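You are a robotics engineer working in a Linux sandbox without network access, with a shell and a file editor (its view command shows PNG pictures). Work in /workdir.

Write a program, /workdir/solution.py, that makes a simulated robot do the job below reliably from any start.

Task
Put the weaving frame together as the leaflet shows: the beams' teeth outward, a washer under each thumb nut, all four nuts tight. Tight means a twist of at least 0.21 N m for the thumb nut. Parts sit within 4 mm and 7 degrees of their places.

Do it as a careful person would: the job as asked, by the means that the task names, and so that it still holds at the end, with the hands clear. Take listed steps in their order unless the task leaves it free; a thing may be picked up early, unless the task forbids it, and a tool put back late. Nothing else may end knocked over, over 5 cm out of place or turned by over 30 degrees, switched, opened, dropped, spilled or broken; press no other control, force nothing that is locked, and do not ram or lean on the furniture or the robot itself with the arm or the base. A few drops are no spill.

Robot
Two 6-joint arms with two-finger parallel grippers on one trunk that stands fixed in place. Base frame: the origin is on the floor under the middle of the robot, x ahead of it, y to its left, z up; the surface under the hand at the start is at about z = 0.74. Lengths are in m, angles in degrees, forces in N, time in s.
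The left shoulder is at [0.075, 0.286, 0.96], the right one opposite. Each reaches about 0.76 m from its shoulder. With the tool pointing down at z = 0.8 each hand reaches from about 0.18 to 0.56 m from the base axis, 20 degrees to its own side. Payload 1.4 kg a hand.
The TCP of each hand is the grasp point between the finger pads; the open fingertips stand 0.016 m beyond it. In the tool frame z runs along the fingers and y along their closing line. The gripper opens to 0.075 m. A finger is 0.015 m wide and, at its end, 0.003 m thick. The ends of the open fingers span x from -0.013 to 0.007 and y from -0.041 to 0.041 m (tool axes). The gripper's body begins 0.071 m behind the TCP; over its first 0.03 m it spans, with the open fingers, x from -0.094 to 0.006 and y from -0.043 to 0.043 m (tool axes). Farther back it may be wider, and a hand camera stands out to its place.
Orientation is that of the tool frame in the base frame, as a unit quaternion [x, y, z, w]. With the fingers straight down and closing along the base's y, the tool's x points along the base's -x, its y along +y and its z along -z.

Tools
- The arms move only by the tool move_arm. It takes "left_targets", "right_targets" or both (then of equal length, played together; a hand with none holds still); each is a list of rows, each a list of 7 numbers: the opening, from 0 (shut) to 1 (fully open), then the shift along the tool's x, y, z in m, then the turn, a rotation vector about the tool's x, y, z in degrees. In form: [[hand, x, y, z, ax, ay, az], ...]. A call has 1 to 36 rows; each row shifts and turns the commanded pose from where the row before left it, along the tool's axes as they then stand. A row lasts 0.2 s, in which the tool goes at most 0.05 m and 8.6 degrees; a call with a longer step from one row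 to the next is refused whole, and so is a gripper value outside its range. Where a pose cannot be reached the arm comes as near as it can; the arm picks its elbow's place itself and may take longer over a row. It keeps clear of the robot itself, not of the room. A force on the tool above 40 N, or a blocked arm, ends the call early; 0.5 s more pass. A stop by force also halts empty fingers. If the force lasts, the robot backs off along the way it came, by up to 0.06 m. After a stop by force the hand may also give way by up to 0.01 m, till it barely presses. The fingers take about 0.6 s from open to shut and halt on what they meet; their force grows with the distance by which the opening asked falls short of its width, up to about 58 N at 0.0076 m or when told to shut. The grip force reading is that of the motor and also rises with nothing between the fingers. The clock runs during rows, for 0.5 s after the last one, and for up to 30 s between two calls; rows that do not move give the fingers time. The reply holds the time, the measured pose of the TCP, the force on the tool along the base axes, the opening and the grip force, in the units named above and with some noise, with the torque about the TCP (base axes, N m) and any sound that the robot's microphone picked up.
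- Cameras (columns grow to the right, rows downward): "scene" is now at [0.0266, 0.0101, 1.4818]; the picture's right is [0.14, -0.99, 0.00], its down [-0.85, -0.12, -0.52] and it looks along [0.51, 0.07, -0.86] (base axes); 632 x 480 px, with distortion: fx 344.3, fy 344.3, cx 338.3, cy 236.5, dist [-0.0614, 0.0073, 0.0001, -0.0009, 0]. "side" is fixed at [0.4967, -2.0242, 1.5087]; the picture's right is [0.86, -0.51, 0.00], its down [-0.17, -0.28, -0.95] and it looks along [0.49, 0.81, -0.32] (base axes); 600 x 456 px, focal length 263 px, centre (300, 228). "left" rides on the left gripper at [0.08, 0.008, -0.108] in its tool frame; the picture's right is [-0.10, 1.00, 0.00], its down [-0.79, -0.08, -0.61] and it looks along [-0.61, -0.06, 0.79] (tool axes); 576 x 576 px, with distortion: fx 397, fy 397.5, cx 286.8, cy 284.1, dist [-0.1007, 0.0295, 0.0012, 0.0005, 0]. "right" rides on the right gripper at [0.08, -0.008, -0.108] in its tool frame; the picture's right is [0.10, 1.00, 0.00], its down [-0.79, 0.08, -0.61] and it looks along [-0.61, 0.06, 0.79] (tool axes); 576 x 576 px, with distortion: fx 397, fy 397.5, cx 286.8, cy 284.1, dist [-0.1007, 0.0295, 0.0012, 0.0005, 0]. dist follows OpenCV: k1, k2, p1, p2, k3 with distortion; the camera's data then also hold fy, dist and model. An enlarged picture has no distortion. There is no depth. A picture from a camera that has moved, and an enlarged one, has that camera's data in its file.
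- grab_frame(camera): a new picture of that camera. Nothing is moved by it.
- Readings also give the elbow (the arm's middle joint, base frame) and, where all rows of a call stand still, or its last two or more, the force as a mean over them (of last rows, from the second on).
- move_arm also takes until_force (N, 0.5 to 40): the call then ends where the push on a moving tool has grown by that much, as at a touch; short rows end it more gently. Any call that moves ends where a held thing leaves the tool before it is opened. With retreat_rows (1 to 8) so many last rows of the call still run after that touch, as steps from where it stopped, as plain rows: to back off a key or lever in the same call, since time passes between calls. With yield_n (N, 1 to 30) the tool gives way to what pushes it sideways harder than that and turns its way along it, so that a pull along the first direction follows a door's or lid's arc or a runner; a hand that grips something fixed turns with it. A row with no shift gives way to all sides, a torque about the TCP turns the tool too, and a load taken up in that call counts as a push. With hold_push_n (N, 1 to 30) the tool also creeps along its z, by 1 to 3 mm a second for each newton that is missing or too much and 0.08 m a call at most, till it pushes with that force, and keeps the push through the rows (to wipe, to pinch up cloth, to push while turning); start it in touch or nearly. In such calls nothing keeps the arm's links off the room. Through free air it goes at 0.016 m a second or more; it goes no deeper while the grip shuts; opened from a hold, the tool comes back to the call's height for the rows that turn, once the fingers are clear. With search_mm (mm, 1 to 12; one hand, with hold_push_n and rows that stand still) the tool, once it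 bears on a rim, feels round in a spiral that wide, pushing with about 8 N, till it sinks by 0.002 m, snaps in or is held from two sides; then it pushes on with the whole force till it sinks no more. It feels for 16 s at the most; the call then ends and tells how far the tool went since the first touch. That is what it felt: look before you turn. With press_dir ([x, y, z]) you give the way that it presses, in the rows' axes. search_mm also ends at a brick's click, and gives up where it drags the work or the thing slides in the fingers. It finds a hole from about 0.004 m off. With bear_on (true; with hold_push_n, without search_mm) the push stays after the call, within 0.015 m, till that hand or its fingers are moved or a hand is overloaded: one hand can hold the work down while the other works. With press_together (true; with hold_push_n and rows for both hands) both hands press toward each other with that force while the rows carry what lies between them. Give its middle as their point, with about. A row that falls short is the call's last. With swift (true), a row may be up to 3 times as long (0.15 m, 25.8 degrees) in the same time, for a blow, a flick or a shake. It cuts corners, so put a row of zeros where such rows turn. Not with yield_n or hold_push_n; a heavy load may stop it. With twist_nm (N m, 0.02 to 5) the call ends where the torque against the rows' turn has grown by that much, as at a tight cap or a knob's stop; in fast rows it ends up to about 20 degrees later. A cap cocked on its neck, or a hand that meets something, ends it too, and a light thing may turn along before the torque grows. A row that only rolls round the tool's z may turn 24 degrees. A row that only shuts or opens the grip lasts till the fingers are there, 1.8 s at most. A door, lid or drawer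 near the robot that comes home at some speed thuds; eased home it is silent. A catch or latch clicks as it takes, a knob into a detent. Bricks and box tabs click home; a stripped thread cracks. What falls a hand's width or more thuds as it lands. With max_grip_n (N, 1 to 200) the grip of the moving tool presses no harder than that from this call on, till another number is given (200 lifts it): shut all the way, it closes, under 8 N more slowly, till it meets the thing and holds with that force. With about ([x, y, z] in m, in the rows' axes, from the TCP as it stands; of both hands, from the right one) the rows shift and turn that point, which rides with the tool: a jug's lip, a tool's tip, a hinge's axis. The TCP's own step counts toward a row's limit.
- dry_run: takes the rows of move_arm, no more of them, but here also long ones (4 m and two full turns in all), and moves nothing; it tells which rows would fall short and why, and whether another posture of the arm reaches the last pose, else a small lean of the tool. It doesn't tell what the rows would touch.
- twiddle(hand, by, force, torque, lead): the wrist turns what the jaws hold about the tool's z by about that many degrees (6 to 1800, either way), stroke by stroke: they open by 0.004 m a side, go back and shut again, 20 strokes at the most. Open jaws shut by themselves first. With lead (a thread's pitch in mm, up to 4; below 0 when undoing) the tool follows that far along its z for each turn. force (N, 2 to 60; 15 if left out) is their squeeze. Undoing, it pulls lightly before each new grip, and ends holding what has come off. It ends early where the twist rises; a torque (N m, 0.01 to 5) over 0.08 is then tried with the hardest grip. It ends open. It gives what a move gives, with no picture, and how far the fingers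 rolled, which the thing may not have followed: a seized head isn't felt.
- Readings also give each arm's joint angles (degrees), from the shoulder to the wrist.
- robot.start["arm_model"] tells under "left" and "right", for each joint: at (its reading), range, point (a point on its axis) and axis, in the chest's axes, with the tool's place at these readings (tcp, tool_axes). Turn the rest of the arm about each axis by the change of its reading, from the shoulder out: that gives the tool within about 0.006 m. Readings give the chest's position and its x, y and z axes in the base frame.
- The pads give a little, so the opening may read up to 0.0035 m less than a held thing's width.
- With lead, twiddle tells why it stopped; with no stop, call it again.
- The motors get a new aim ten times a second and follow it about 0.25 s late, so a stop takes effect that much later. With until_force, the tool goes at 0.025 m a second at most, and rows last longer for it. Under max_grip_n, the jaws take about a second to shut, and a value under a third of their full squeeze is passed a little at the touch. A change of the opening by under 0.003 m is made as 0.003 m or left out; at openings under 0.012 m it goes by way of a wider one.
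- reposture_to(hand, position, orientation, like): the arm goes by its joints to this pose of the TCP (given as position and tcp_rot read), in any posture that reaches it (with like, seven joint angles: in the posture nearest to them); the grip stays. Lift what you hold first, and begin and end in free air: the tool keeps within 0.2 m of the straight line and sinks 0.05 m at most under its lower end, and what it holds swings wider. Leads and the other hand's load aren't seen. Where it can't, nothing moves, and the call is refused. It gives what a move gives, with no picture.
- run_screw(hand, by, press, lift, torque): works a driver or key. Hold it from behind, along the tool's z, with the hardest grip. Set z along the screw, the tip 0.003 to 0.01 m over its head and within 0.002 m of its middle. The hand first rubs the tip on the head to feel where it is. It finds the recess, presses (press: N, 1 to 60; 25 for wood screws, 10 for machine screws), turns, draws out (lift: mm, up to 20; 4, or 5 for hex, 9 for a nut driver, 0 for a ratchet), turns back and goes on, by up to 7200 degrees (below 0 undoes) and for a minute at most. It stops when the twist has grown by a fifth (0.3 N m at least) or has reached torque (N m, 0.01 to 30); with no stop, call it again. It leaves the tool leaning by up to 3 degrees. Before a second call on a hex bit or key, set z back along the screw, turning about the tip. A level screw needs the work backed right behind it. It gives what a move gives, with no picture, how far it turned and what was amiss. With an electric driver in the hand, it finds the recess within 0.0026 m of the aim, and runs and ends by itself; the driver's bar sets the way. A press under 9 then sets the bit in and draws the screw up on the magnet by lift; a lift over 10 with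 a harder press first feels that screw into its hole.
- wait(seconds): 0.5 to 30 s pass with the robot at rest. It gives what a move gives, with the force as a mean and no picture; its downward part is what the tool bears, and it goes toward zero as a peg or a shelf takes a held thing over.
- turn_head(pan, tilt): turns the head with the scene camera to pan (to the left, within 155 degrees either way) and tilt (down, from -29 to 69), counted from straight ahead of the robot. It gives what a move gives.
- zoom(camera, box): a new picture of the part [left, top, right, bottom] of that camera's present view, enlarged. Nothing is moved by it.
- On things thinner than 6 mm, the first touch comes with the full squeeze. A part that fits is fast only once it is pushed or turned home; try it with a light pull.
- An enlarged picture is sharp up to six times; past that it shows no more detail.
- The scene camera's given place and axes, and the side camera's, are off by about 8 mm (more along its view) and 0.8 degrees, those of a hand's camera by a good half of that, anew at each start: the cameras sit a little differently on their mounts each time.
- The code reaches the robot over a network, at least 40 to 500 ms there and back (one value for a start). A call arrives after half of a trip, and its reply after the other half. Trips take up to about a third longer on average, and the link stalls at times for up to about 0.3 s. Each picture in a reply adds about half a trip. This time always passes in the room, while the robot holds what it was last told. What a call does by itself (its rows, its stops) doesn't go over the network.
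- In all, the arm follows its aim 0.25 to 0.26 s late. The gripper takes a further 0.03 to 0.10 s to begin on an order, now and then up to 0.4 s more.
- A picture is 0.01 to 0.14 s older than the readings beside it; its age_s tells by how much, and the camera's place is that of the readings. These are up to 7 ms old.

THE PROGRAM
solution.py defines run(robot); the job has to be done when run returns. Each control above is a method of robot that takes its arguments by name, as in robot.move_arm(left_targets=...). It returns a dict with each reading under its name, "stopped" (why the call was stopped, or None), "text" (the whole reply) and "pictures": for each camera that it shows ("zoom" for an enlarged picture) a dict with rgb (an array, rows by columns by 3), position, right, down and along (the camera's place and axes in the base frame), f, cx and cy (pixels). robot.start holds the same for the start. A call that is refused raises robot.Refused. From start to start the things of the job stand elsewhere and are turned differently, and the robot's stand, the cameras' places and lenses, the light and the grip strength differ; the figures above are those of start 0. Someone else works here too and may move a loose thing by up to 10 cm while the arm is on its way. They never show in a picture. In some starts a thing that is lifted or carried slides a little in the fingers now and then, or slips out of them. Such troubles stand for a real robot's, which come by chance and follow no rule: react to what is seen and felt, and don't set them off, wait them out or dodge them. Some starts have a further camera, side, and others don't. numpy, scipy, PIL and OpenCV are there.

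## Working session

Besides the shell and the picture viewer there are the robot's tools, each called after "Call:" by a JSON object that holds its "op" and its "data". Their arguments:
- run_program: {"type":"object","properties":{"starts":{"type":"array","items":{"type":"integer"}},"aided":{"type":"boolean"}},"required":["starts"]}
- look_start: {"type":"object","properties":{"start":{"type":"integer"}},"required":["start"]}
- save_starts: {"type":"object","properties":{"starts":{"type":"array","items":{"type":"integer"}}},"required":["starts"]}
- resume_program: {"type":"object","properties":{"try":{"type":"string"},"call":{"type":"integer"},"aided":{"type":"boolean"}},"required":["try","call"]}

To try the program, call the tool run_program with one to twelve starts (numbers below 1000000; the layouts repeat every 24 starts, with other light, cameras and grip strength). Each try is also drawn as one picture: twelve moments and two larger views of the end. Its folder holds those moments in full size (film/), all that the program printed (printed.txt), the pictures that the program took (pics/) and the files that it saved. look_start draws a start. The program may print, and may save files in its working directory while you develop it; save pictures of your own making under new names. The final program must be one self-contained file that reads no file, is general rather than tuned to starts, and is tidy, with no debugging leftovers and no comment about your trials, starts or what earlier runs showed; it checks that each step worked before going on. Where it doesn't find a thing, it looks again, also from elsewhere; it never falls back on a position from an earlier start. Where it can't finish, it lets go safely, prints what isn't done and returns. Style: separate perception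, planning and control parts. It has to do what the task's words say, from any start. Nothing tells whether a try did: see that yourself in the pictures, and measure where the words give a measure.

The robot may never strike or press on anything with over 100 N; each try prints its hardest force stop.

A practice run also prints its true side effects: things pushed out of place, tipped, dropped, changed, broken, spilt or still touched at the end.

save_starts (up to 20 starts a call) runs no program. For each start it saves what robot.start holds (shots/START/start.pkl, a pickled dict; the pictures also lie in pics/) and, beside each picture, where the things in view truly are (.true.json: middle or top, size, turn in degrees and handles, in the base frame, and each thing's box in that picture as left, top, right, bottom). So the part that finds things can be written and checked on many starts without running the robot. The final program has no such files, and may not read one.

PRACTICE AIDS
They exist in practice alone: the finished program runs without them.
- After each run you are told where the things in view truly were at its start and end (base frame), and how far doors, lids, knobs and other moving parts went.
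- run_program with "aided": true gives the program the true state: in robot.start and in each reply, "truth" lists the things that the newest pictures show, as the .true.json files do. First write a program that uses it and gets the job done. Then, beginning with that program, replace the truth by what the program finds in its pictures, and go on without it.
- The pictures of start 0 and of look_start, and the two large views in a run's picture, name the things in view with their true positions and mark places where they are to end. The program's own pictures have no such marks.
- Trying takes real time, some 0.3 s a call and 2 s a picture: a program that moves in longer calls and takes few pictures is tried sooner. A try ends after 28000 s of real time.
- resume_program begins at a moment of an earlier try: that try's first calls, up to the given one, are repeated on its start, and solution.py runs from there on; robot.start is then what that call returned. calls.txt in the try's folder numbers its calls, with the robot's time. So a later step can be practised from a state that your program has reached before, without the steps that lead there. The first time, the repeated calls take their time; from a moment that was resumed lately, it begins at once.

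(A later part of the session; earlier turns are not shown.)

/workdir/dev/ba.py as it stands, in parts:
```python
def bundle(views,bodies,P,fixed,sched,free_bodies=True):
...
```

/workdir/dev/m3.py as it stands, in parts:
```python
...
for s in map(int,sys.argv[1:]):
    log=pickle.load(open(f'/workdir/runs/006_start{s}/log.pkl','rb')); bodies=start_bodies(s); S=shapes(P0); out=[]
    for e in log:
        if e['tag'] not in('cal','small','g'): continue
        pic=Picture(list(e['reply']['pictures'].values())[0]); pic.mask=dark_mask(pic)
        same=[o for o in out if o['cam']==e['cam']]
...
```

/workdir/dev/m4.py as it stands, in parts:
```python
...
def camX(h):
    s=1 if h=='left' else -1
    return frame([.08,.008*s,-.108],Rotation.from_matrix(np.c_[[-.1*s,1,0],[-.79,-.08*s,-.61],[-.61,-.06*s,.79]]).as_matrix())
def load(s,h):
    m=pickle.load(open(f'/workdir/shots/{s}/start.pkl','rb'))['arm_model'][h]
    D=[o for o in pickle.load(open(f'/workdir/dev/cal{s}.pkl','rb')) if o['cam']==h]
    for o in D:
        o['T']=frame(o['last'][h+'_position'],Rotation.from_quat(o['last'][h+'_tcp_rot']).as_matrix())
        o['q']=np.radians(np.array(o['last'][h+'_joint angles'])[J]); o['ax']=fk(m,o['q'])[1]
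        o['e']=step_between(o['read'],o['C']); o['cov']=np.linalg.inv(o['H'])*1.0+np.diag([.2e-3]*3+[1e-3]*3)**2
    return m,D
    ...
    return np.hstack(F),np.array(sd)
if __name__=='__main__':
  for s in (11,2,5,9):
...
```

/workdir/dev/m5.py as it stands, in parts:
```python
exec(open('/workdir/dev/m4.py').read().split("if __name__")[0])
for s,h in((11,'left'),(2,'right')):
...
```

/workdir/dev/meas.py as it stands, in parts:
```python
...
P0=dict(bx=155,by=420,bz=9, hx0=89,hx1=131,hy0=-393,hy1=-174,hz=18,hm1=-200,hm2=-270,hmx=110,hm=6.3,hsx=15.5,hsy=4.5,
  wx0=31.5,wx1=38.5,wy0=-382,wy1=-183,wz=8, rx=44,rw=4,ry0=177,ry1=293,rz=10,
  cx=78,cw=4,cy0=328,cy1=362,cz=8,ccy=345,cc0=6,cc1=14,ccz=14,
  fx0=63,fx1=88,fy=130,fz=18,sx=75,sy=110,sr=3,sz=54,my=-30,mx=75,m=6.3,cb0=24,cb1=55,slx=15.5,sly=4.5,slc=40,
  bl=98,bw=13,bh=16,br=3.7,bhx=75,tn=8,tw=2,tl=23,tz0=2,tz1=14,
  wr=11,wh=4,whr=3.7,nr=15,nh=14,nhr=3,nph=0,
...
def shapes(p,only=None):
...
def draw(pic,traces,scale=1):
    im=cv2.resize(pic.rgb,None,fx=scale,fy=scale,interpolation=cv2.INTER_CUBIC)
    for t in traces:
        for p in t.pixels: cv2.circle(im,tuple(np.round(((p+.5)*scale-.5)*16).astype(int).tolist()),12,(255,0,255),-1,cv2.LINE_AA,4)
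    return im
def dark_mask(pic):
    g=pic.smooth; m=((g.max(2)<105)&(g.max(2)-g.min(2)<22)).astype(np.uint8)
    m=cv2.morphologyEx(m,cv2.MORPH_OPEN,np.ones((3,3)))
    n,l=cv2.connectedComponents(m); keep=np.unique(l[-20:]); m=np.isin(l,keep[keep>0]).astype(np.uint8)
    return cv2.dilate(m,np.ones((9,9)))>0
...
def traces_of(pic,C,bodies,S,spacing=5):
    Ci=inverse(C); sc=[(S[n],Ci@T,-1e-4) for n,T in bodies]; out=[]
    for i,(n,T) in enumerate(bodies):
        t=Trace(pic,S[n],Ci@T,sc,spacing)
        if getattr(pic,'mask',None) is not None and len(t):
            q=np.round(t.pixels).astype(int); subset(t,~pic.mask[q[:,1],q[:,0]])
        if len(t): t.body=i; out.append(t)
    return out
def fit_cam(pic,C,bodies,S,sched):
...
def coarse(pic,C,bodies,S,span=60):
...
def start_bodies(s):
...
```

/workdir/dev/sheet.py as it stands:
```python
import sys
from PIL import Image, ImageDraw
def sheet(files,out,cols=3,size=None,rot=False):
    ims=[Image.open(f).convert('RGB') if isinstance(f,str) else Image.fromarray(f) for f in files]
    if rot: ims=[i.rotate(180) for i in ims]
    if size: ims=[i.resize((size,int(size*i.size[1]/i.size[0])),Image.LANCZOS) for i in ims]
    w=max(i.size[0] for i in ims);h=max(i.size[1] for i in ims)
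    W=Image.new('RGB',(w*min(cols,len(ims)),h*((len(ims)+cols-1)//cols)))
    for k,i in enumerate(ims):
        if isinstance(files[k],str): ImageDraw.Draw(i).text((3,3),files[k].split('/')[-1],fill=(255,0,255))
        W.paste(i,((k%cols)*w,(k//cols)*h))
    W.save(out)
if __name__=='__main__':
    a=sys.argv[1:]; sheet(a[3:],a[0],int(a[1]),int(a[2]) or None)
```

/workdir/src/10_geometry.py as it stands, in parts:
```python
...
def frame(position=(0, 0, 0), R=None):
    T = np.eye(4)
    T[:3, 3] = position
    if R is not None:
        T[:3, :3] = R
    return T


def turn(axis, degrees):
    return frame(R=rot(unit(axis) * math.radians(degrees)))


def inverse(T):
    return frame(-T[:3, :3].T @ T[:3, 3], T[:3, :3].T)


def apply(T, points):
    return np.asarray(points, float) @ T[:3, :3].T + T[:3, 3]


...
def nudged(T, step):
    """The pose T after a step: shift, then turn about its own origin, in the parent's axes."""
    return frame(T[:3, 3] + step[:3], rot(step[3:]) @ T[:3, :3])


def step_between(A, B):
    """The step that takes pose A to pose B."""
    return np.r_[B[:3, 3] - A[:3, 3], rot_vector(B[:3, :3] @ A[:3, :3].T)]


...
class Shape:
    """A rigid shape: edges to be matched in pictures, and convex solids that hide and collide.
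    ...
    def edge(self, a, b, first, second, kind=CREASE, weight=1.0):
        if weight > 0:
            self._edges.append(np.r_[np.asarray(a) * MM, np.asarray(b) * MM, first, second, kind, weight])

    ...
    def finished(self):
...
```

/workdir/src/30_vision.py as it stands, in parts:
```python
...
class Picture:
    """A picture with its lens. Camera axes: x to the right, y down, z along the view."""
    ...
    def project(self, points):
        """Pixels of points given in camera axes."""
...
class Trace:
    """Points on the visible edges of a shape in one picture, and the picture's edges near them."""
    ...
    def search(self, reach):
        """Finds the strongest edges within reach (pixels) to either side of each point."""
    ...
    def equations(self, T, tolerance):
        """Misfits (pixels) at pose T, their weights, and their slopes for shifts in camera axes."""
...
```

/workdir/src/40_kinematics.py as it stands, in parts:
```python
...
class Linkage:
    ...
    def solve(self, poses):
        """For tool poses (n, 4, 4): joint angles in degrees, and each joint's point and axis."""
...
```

Call:
{"op": "run_program", "data": {"starts": [11], "aided": true}}

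```text
start 11: the program ran to its end; ended at 36 s after 26 calls; force stops 0; side effects: none; picture: runs/007_start11/film.png
truly, at the start (base frame, m): toothed warp beam middle [0.46, 0.22, 0.767], turned -90.0 degrees; heddle block middle [0.57, -0.18, 0.776], turned -90.0 degrees; toothed warp beam middle [0.46, 0.29, 0.767], turned -90.0 degrees; heddle block middle [0.433, -0.284, 0.772], turned 15.0 degrees; grooved heddle bar middle [0.479, 0.4, 0.76], turned -64.0 degrees; weaving comb middle [0.57, -0.34, 0.789], turned -90.0 degrees; thick washer middle [0.495, -0.18, 0.759], turned -90.0 degrees; thick washer middle [0.495, -0.235, 0.759], turned -90.0 degrees; thick washer middle [0.495, -0.29, 0.759], turned -90.0 degrees; thick washer middle [0.495, -0.345, 0.759], turned -90.0 degrees; thumb nut middle [0.316, -0.217, 0.756], turned -46.0 degrees; thumb nut middle [0.423, -0.203, 0.756], turned 42.0 degrees; thumb nut middle [0.348, -0.317, 0.756], turned -98.0 degrees; thumb nut middle [0.448, -0.348, 0.756], turned -121.0 degrees; frame base middle [0.47, 0.02, 0.776], turned -90.0 degrees; weaving frame board middle [0.46, 0.02, 0.754], turned -90.0 degrees
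truly, at the end (base frame, m): toothed warp beam middle [0.46, 0.22, 0.767], turned -90.0 degrees; heddle block middle [0.57, -0.18, 0.776], turned -90.0 degrees; toothed warp beam middle [0.46, 0.29, 0.767], turned -90.0 degrees; heddle block middle [0.433, -0.284, 0.772], turned 15.0 degrees; grooved heddle bar middle [0.479, 0.4, 0.76], turned -64.0 degrees; weaving comb middle [0.57, -0.34, 0.789], turned -90.0 degrees; thick washer middle [0.495, -0.18, 0.759], turned -90.0 degrees; thick washer middle [0.495, -0.235, 0.759], turned -90.0 degrees; thick washer middle [0.495, -0.29, 0.759], turned -90.0 degrees; thick washer middle [0.495, -0.345, 0.759], turned -90.0 degrees; thumb nut middle [0.316, -0.217, 0.756], turned -46.0 degrees; thumb nut middle [0.423, -0.203, 0.756], turned 42.0 degrees; thumb nut middle [0.348, -0.317, 0.756], turned -98.0 degrees; thumb nut middle [0.448, -0.348, 0.756], turned -121.0 degrees; weaving frame board middle [0.46, 0.02, 0.754], turned -90.0 degrees; frame base middle [0.47, 0.02, 0.776], turned -90.0 degrees
{'swivel': array([0.0599, 0.3001, 0.9599]), 'offset': np.float64(0.020026232796010332), 'upper': np.float64(0.26403068003548363), 'fore': np.float64(0.2521724806556021), 'straight': 13.74720731711784, 'link': np.float64(0.07402193533888658), 'wrist': array([-4.40283752e-02,  9.68827795e-05, -1.66273494e-01]), 'limits': array([[-140.,  140.],
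       [ -88.,  118.],
       [   2.,  175.],
       [ -88.,   88.],
       [ -88.,   88.],
       [-118.,  118.]])}
[[-47.13076288  23.10422764  78.75681496  77.73691874   0.09523047
  -46.90124596]] [47.1, 23.1, 0.0, 78.7, 77.8, 90.1, 46.9]
front [[ -22.27466556   31.62161149  133.29131677  -74.91292827  -68.58145391
  -145.12848578]] [-27.12848578]
[[-25.68680568   9.12598878 141.61569782 -60.7416866  -65.1693138
   34.87151422]]
(array([-0.3, -1.2,  1. ]), array([-0.1,  0.1,  0.2]))
(array([-0.5, -1.2, -0.2]), array([-0. ,  0.2,  0.2]))
side [[-21.63826247  21.08279614 128.5879183  -59.67071444 -69.21785701
  -55.12848578]] [18.78214299]
(array([-0.1,  0.2, -0.3]), array([-0. , -0.2,  0.2]))
(array([ 0.7, -0.8,  1.4]), array([-0.1, -0.2,  0.1])) [0.32329013 0.23235458 0.80275709]
(array([-1.5,  1. , -0.6]), array([ 0.1, -0. ,  0.1])) [0.34597268 0.36364741 0.80758505]
(array([-1.1,  1.9, -0.1]), array([0.2, 0.1, 0. ])) [ 0.5544551  -0.29729073  0.84916691]
(array([0.9, 1.6, 0.9]), array([ 0.2,  0.1, -0.1])) [ 0.36557634 -0.29588861  0.82258274]
```

```bash
cd /workdir; p=runs/007_start11/pics; ls $p/*zoom.png | wc -l; python3 dev/sheet.py pics/s.png 3 0 $(ls $p/*zoom.png | sed -n '1p;3,6p'); python3 dev/sheet.py pics/s2.png 4 480 $(ls $p/*zoom.png | tail -4)
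```

```text
10
```

View /workdir/pics/s.png

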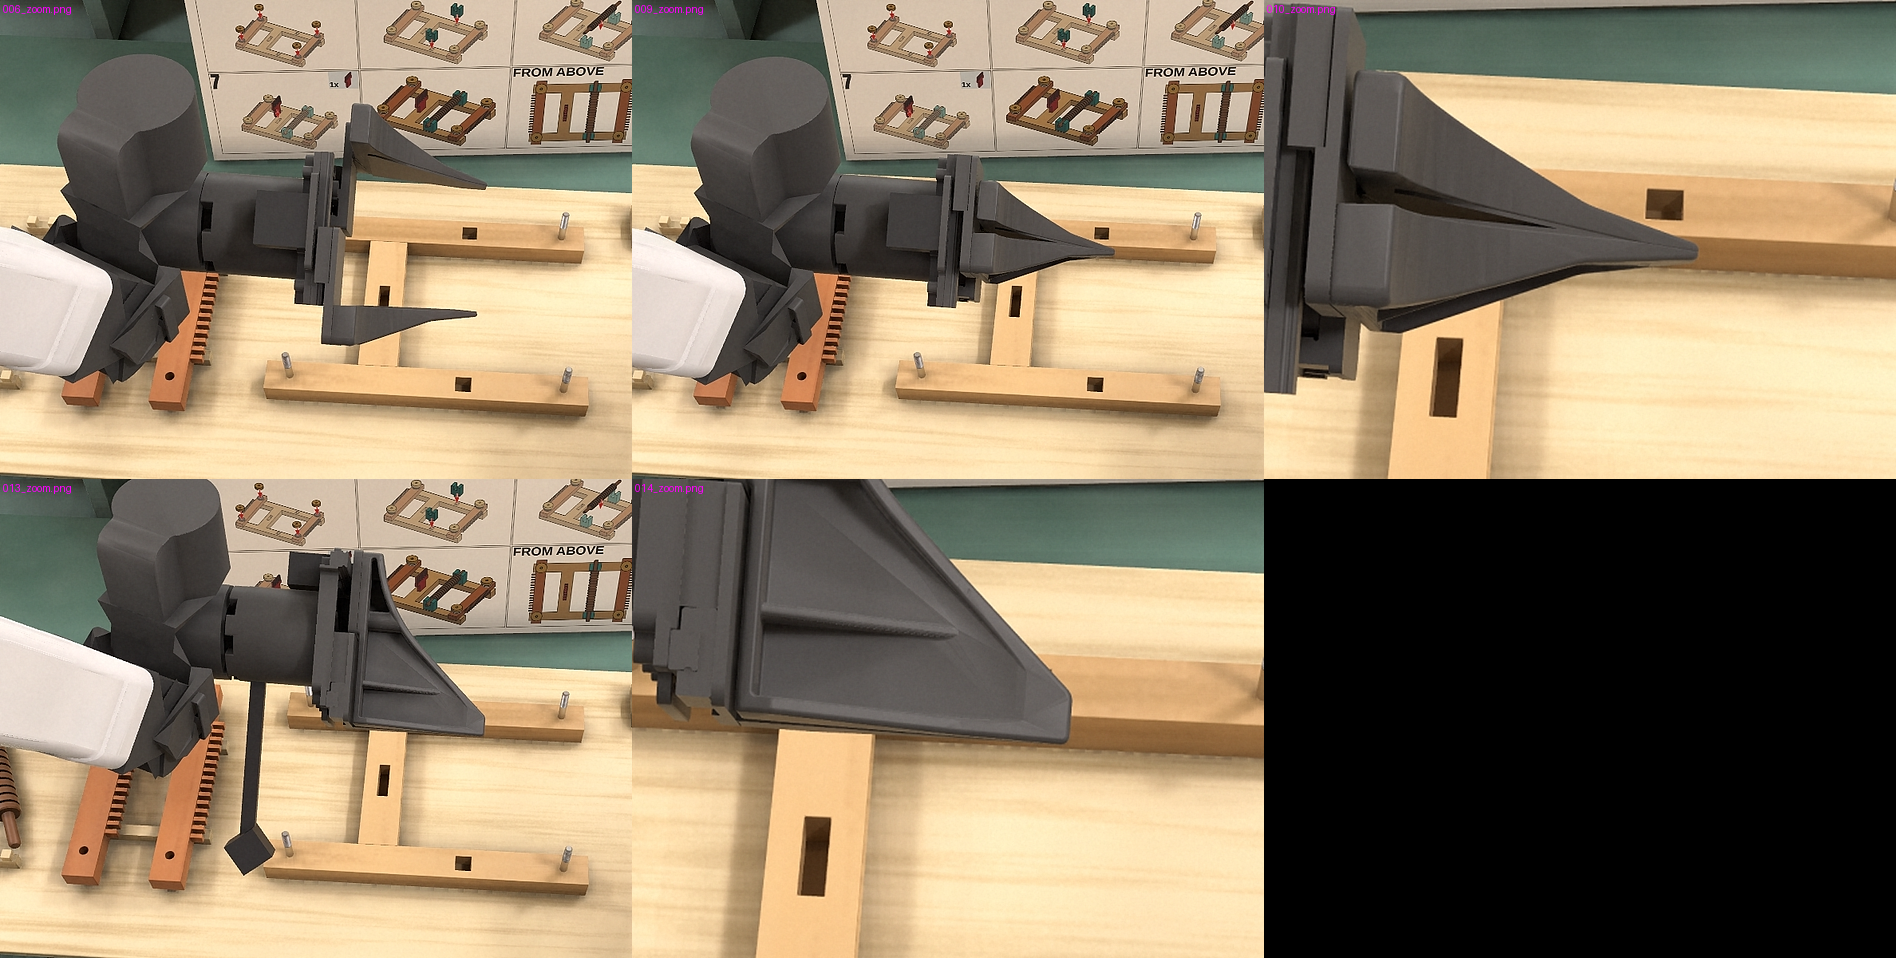

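View /workdir/pics/s2.png

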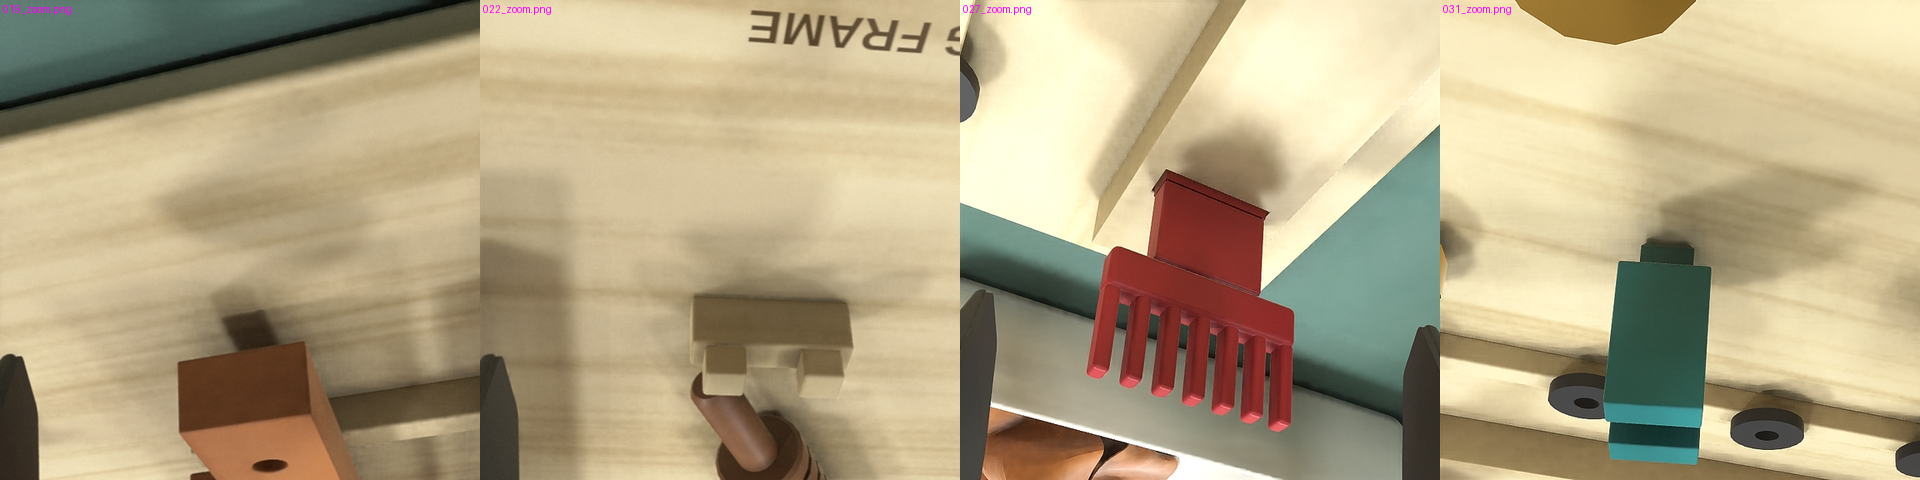

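```bash
cd /workdir; cat > dev/m6.py <<'EOF'
exec(open('/workdir/dev/m4.py').read().split("if __name__")[0])
F0=dict(th=2.5,xb=-3.5,zt=16,xk=6,zk=-13,thk=6,xo=6,tho=19,xi1=-30,yi1=0,xi2=-55,yi2=1.5,xt=6)
def finger(p,opening):
    s=Shape(); o=opening*500
    for k in(-1,1):
        V=lambda x,y,z:np.array([x,k*(y+o),z])
        up=EX
        for a,b in [(V(p['xt'],p['th'],14),V(p['xk'],p['thk'],p['zk'])),(V(p['xk'],p['thk'],p['zk']),V(p['xo'],p['tho'],-45)),(V(5.5,0.6,16),V(5.5,p['th']-.8,16))]: s.edge(a,b,up,up)
        if opening>.03:
          for a,b in [(V(4.5,0,p['zt']),V(p['xb']+1,0,p['zt'])),(V(p['xb']-2,0,14),V(p['xi1'],p['yi1'],-12)),(V(p['xi1'],p['yi1'],-12),V(p['xi2'],p['yi2'],-35))]: s.edge(a,b,up,up)
    s.box(0,1,0,1,-200,-199,(0,0,0)); return s.finished()
def sil(t):
    # keep dark-inside / bright-outside only
    return t
groups=[]
for s in (11,2,5,9):
    log=pickle.load(open(f'/workdir/runs/006_start{s}/log.pkl','rb'))
    for h in('right','left'):
        pics=[(Picture(list(e['reply']['pictures'].values())[0]),e['last'][h+'_opening']) for e in log if e['cam']==h and e['tag'] in('g','gz')]
        groups.append([h,pics,camX(h)])
print([o for p,o in groups[0][1]])
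def tr(pic,S,X,sp=3): return Trace(pic,S,inverse(X),[],sp)
for g in groups: # coarse
    pic,o=g[1][0]; S=finger(F0,o); m=(pic.smooth.max(2)<110).astype(np.float32); e=cv2.GaussianBlur(cv2.morphologyEx(m,cv2.MORPH_GRADIENT,np.ones((3,3))),(0,0),2.5)
    best=(-1,)
    for dz in(-.008,-.004,0,.004,.008):
        X=g[2]@frame([0,0,dz]); px=tr(pic,S,X).pixels
        for dx in np.arange(-.012,.0121,.001):
            for dy in np.arange(-.012,.0121,.001):
                X2=X@frame([dx,dy,0]); t=tr(pic,S,X,8) if dx==dy==-.012 else t
                q=np.clip(np.round(pic.project(apply(inverse(X2),t.local))).astype(int),0,575); sc=e[q[:,1],q[:,0]].mean()
                if sc>best[0]: best=(sc,X2)
    g[2]=best[1]
P=dict(F0); keys=[k for k in P]
for reach,tol in [(10,5)]*5+[(6,2)]*6+[(4,1)]*10:
    N=6*len(groups)+len(keys); H=np.zeros((N,N)); gr=np.zeros(N); res=[]
    for i,(h,pics,X) in enumerate(groups):
        for pic,o in pics:
            S=finger(P,o); t=tr(pic,S,X); t.search(reach); t.strength[t.strength<12]=0; r,w,Jc,Xs=t.equations(inverse(X),tol); Jw=Jc@X[:3,:3].T
            A=np.zeros((len(r),N)); A[:,6*i:6*i+6]=-np.c_[Jw,np.cross(Xs@X[:3,:3].T,Jw)]
            for j,k in enumerate(keys):
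                Q=dict(P); Q[k]+=.01; S2=finger(Q,o); A[:,6*len(groups)+j]=(((S2.a-S.a)[t.edge]*(1-t.share[:,None])+(S2.b-S.b)[t.edge]*t.share[:,None])*Jw).sum(1)/.01
            H+=A.T@(A*w[:,None])*.3; gr+=A.T@(w*r)*.3; res.append(np.median(np.abs(r[w>0])))
        pr=np.r_[[.004**-2]*3,[np.radians(.45)**-2]*3]; H[6*i:6*i+6,6*i:6*i+6]+=np.diag(pr); gr[6*i:6*i+6]+=pr*step_between(camX(h),X)
    H[-len(keys):,-len(keys):]+=np.eye(len(keys))*.3; gr[-len(keys):]+=.1*np.array([P[k]-F0[k] for k in keys])
    x=-np.linalg.solve(H,gr)
    for i,g in enumerate(groups): g[2]=nudged(g[2],x[6*i:6*i+6])
    for j,k in enumerate(keys): P[k]+=x[6*len(groups)+j]
print({k:round(v,2) for k,v in P.items()}); print(np.round(res,2))
for h,p,X in groups: st=step_between(camX(h),X); print(h,st[:3]*1000,np.degrees(st[3:]))
ims=[draw(pic,[tr(pic,finger(P,o),groups[0][2],6)]) for pic,o in groups[0][1][1:8:3]]
cv2.imwrite('/workdir/pics/s.png',np.hstack(ims)[...,::-1])
EOF
time python3 dev/m6.py
cat > dev/m7.py <<'EOF'
exec(open('/workdir/dev/meas.py').read());exec(open('/workdir/dev/ba.py').read())
vs,bodies,P=pickle.load(open('/workdir/dev/m2.pkl','rb')); views=[]; P=dict(P0); S=shapes(P)
for b,b0 in zip(bodies,start_bodies(11)):
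    if b[0]=='nut': b[1]=b[1]@turn(EZ,-.37*30)
for i,(e,C) in enumerate(vs):
    pic=Picture(list(e['reply']['pictures'].values())[0])
    if e['cam']!='scene': pic.mask=dark_mask(pic)
    views.append([pic,C])
for e in pickle.load(open('/workdir/runs/007_start11/log.pkl','rb')):
    if e['tag'] in('f','z'):
        pic=Picture(list(e['reply']['pictures'].values())[0])
        if e['tag']=='f':
            pic.mask=dark_mask(pic); C,sc,H=max((fit_cam(pic,C,bodies,S,[(10,5),(5,2),(3,1)]) for C in coarse(pic,pic.read_pose,bodies,S)),key=lambda a:a[1])
        else: C=fit_cam(pic,C,bodies,S,[(10,5),(5,2),(3,1)])[0]
        views.append([pic,C])
bundle(views,bodies,P,['sx','sy','bz','tn','nph','hm1'],[(10,4)]*5+[(5,2)]*5+[(4,1)]*6)
S=shapes(P); cv2.imwrite('/workdir/pics/s2.png',np.hstack([draw(p,traces_of(p,C,bodies,S,8)) for p,C in views[-5::2]])[...,::-1])
EOF
python3 dev/m7.py; python3 dev/sheet.py pics/s.png 1 1500 pics/s.png pics/s2.png
```

```text
[0.075, 0.075, 0.045, 0.045, 0.023, 0.023, 0.0, 0.0]
{'th': np.float64(2.45), 'xb': np.float64(0.3), 'zt': np.float64(15.74), 'xk': np.float64(5.76), 'zk': np.float64(-24.41), 'thk': np.float64(6.14), 'xo': np.float64(6.8), 'tho': np.float64(14.0), 'xi1': np.float64(-23.9), 'yi1': np.float64(0.14), 'xi2': np.float64(-44.65), 'yi2': np.float64(1.65), 'xt': np.float64(1.25)}
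[0.35 0.17 0.15 0.31 1.37 2.56 0.31 0.45 0.26 0.23 0.22 0.2  1.43 2.71 0.47 0.62 0.4  0.18 0.18 0.33 1.19 2.45 0.31 0.32 0.22 0.22 0.25 0.24 1.39 2.27 0.29 0.38 0.26 0.24 0.19 0.21 1.16 2.3  0.37
 0.47 0.24 0.3  0.24 0.26 1.21 2.11 0.29 0.38 0.32 0.2  0.16 0.25 1.31 2.53 0.31 0.42 0.33 0.25 0.2  0.25 1.38 2.37 0.28 0.4 ]
right [-6.45  0.05 -1.26] [ 0.07 -0.13  0.64]
left [-1.85 -4.88 -4.01] [ 0.3  -0.02 -0.43]
right [-7.99 -0.45 -5.  ] [ 0.27 -0.17  0.07]
left [-5.42 -1.15 -8.57] [-0.56 -0.55 -0.6 ]
right [ 2.17  4.81 -6.  ] [ 0.59 -0.09 -0.16]
left [ -0.99  -0.9  -14.39] [-0.05 -0.33 -0.46]
right [-2.64  2.73 -6.3 ] [ 0.09 -0.17  0.35]
left [ -5.65  -3.23 -11.29] [-0.75 -0.38 -0.95]
bx=154.46(0.05) by=419.07(0.12) hx0=88.24(0.05) hx1=132.13(0.06) hy0=-394.58(0.15) hy1=-175.06(0.10) hz=15.86(0.04) hm2=-269.90(0.11) hmx=110.15(0.08) hm=6.69(0.04) hsx=15.50(0.71) hsy=4.50(0.71) wx0=31.38(0.05) wx1=39.07(0.05) wy0=-381.97(0.19) wy1=-182.61(0.13) wz=7.64(0.04) rx=44.92(0.03) rw=4.89(0.03) ry0=180.34(0.12) ry1=296.53(0.18) rz=9.98(0.06) cx=77.86(0.05) cw=3.79(0.03) cy0=333.89(0.11) cy1=365.43(0.12) cz=11.66(0.08) ccy=349.60(0.11) cc0=5.60(0.04) cc1=13.27(0.05) ccz=18.92(0.08) fx0=62.11(0.02) fx1=87.83(0.03) fy=129.89(0.04) fz=19.87(0.04) sr=2.99(0.02) sz=52.79(0.12) my=-30.06(0.07) mx=74.97(0.05) m=6.43(0.04) cb0=24.08(0.05) cb1=55.94(0.05) slx=15.57(0.08) sly=4.50(0.04) slc=39.88(0.06) bl=97.72(0.04) bw=12.85(0.01) bh=15.92(0.04) br=3.65(0.03) bhx=74.94(0.05) tw=1.88(0.01) tl=22.77(0.03) tz0=8.44(0.08) tz1=15.82(0.05) wr=10.97(0.02) wh=4.05(0.03) whr=3.57(0.03) nr=15.03(0.02) nh=14.12(0.06) nhr=3.19(0.04) kx=14.82(0.02) ky=9.90(0.02) kz0=12.23(0.06) kz1=45.91(0.05) kn=5.73(0.03) knz=31.78(0.10) kt=6.01(0.05) ar=10.69(0.03) al=62.86(0.11) asr=4.90(0.03) asl=93.72(0.13) mt=3.62(0.05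) mw=14.82(0.04) mz=41.01(0.09) mhw=25.44(0.06) mhz=50.96(0.10) mtz=73.73(0.07) mtw=1.64(0.01) mtt=2.81(0.02)
beam [460.2 225.  759. ] -0.0; block [ 570.1 -180.   753. ] 0.2; beam [460.2 294.9 759. ] -0.0; block [ 433.2 -283.8  749. ] 105.1; bar [478.7 399.7 760. ] 25.8; comb [ 569.9 -339.7  752. ] -0.3; washer [ 495.1 -179.9  757. ] 8.5; washer [ 495.1 -234.9  757. ] -1.5; washer [ 495.2 -289.8  757. ] 12.5; washer [ 495.2 -344.8  757. ] -12.4; nut [ 316.4 -216.9  749. ] 44.3; nut [ 423.2 -202.9  749. ] 132.6; nut [ 348.4 -316.8  749. ] -7.8; nut [ 448.2 -347.7  749. ] -30.6; base [470.1  20.  749. ] 0.0; board [460.  20. 749.] -0.0; 
real	0m10.562s
user	0m18.278s
sys	0m0.460s
```

View /workdir/pics/s.png

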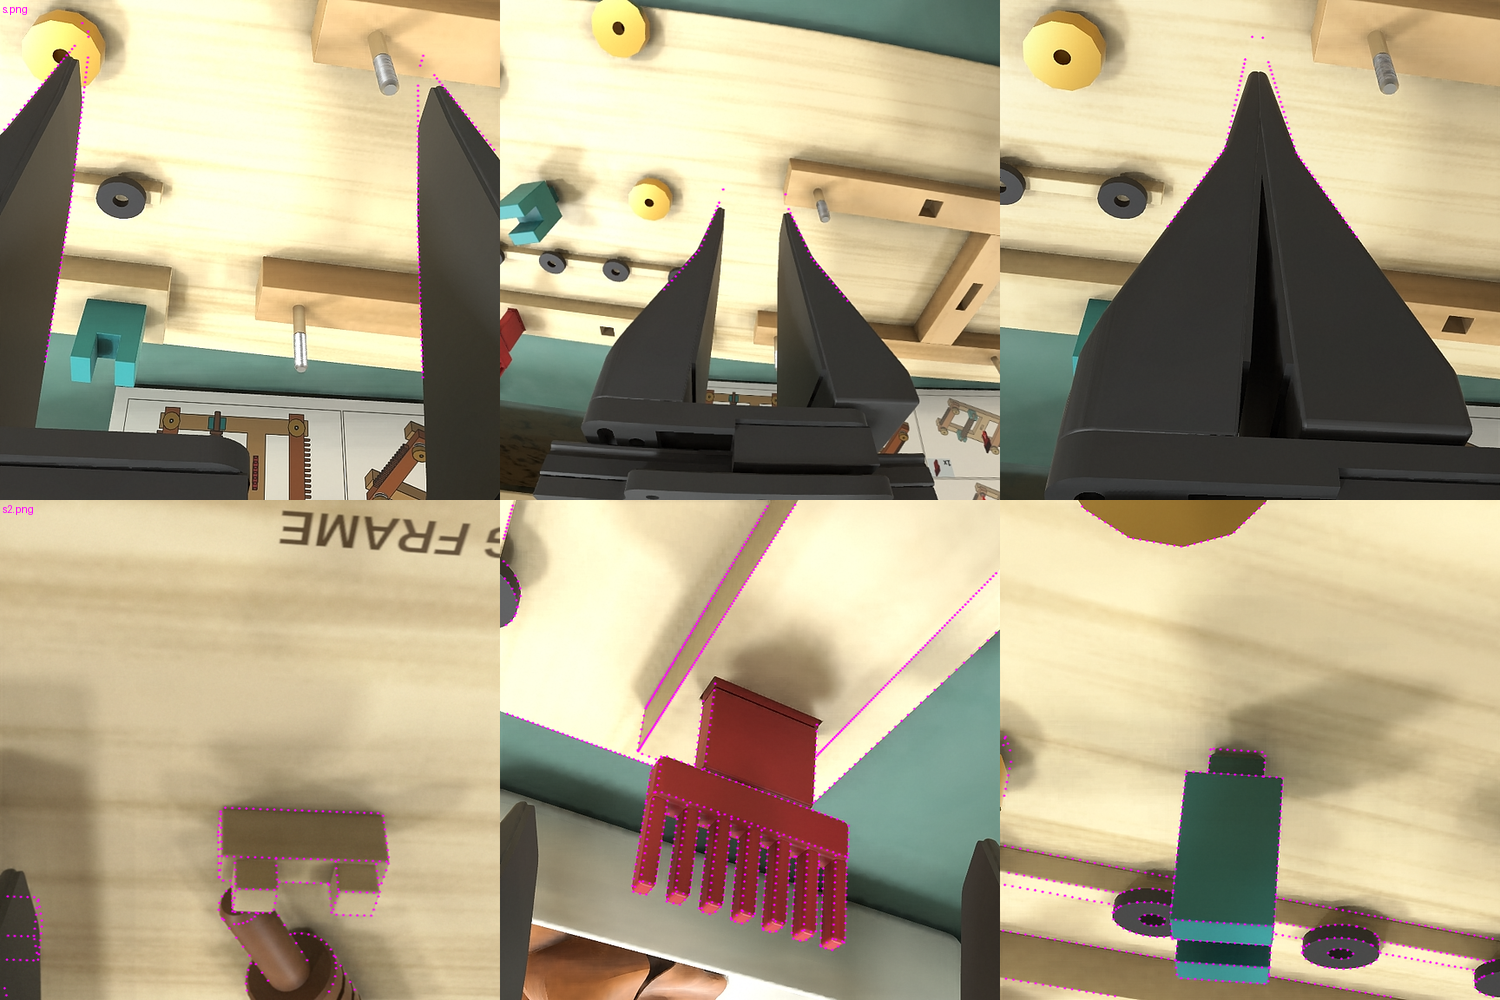

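```bash
cd /workdir; cat > dev/m8.py <<'EOF'
exec(open('/workdir/dev/m4.py').read().split("if __name__")[0])
log=pickle.load(open(f'/workdir/runs/006_start11/log.pkl','rb'))
pic=[Picture(e['reply']['pictures']['zoom']) for e in log if e['cam']=='right' and e['tag']=='gz'][0]
X=camX('right')
def tri(obs): # (pixel, side, opening)
    def f(p): return np.concatenate([pic.project(apply(inverse(X),[[p[0],p[3]+k*(p[1]+o/2),p[2]]]))[0]-px for px,k,o in obs])
    r=least_squares(f,[0,0,0,0.]); return r.x*1000,np.abs(r.fun).max()
print('tip in',tri([((90,68),-1,.075),((498,101),1,.075),((233,80),-1,.0225),((360,91),1,.0225)]))
print('tip out',tri([((77,67),-1,.075),((511,101),1,.075),((288,84),-1,0),((304,85),1,0)]))
print('back',tri([((93,122),-1,.075),((482,148),1,.075),((350,137),1,.0225)]))
print('kink',tri([((175,175),-1,.0225),((422,182),1,.0225),((258,178),-1,0),((342,180),1,0),((0,155),-1,.075)][:4]))
EOF
python3 dev/m8.py
```

```text
tip in (array([8.43, 0.63, 8.22, 1.18]), np.float64(1.3978636836936573))
tip out (array([11.37,  1.43,  3.69,  0.77]), np.float64(1.7440750248070032))
back (array([-2.16,  0.32,  7.25,  1.08]), np.float64(3.8920269950600357))
kink (array([ 16.88,   5.79, -29.81,   0.21]), np.float64(6.361239298187087))
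```

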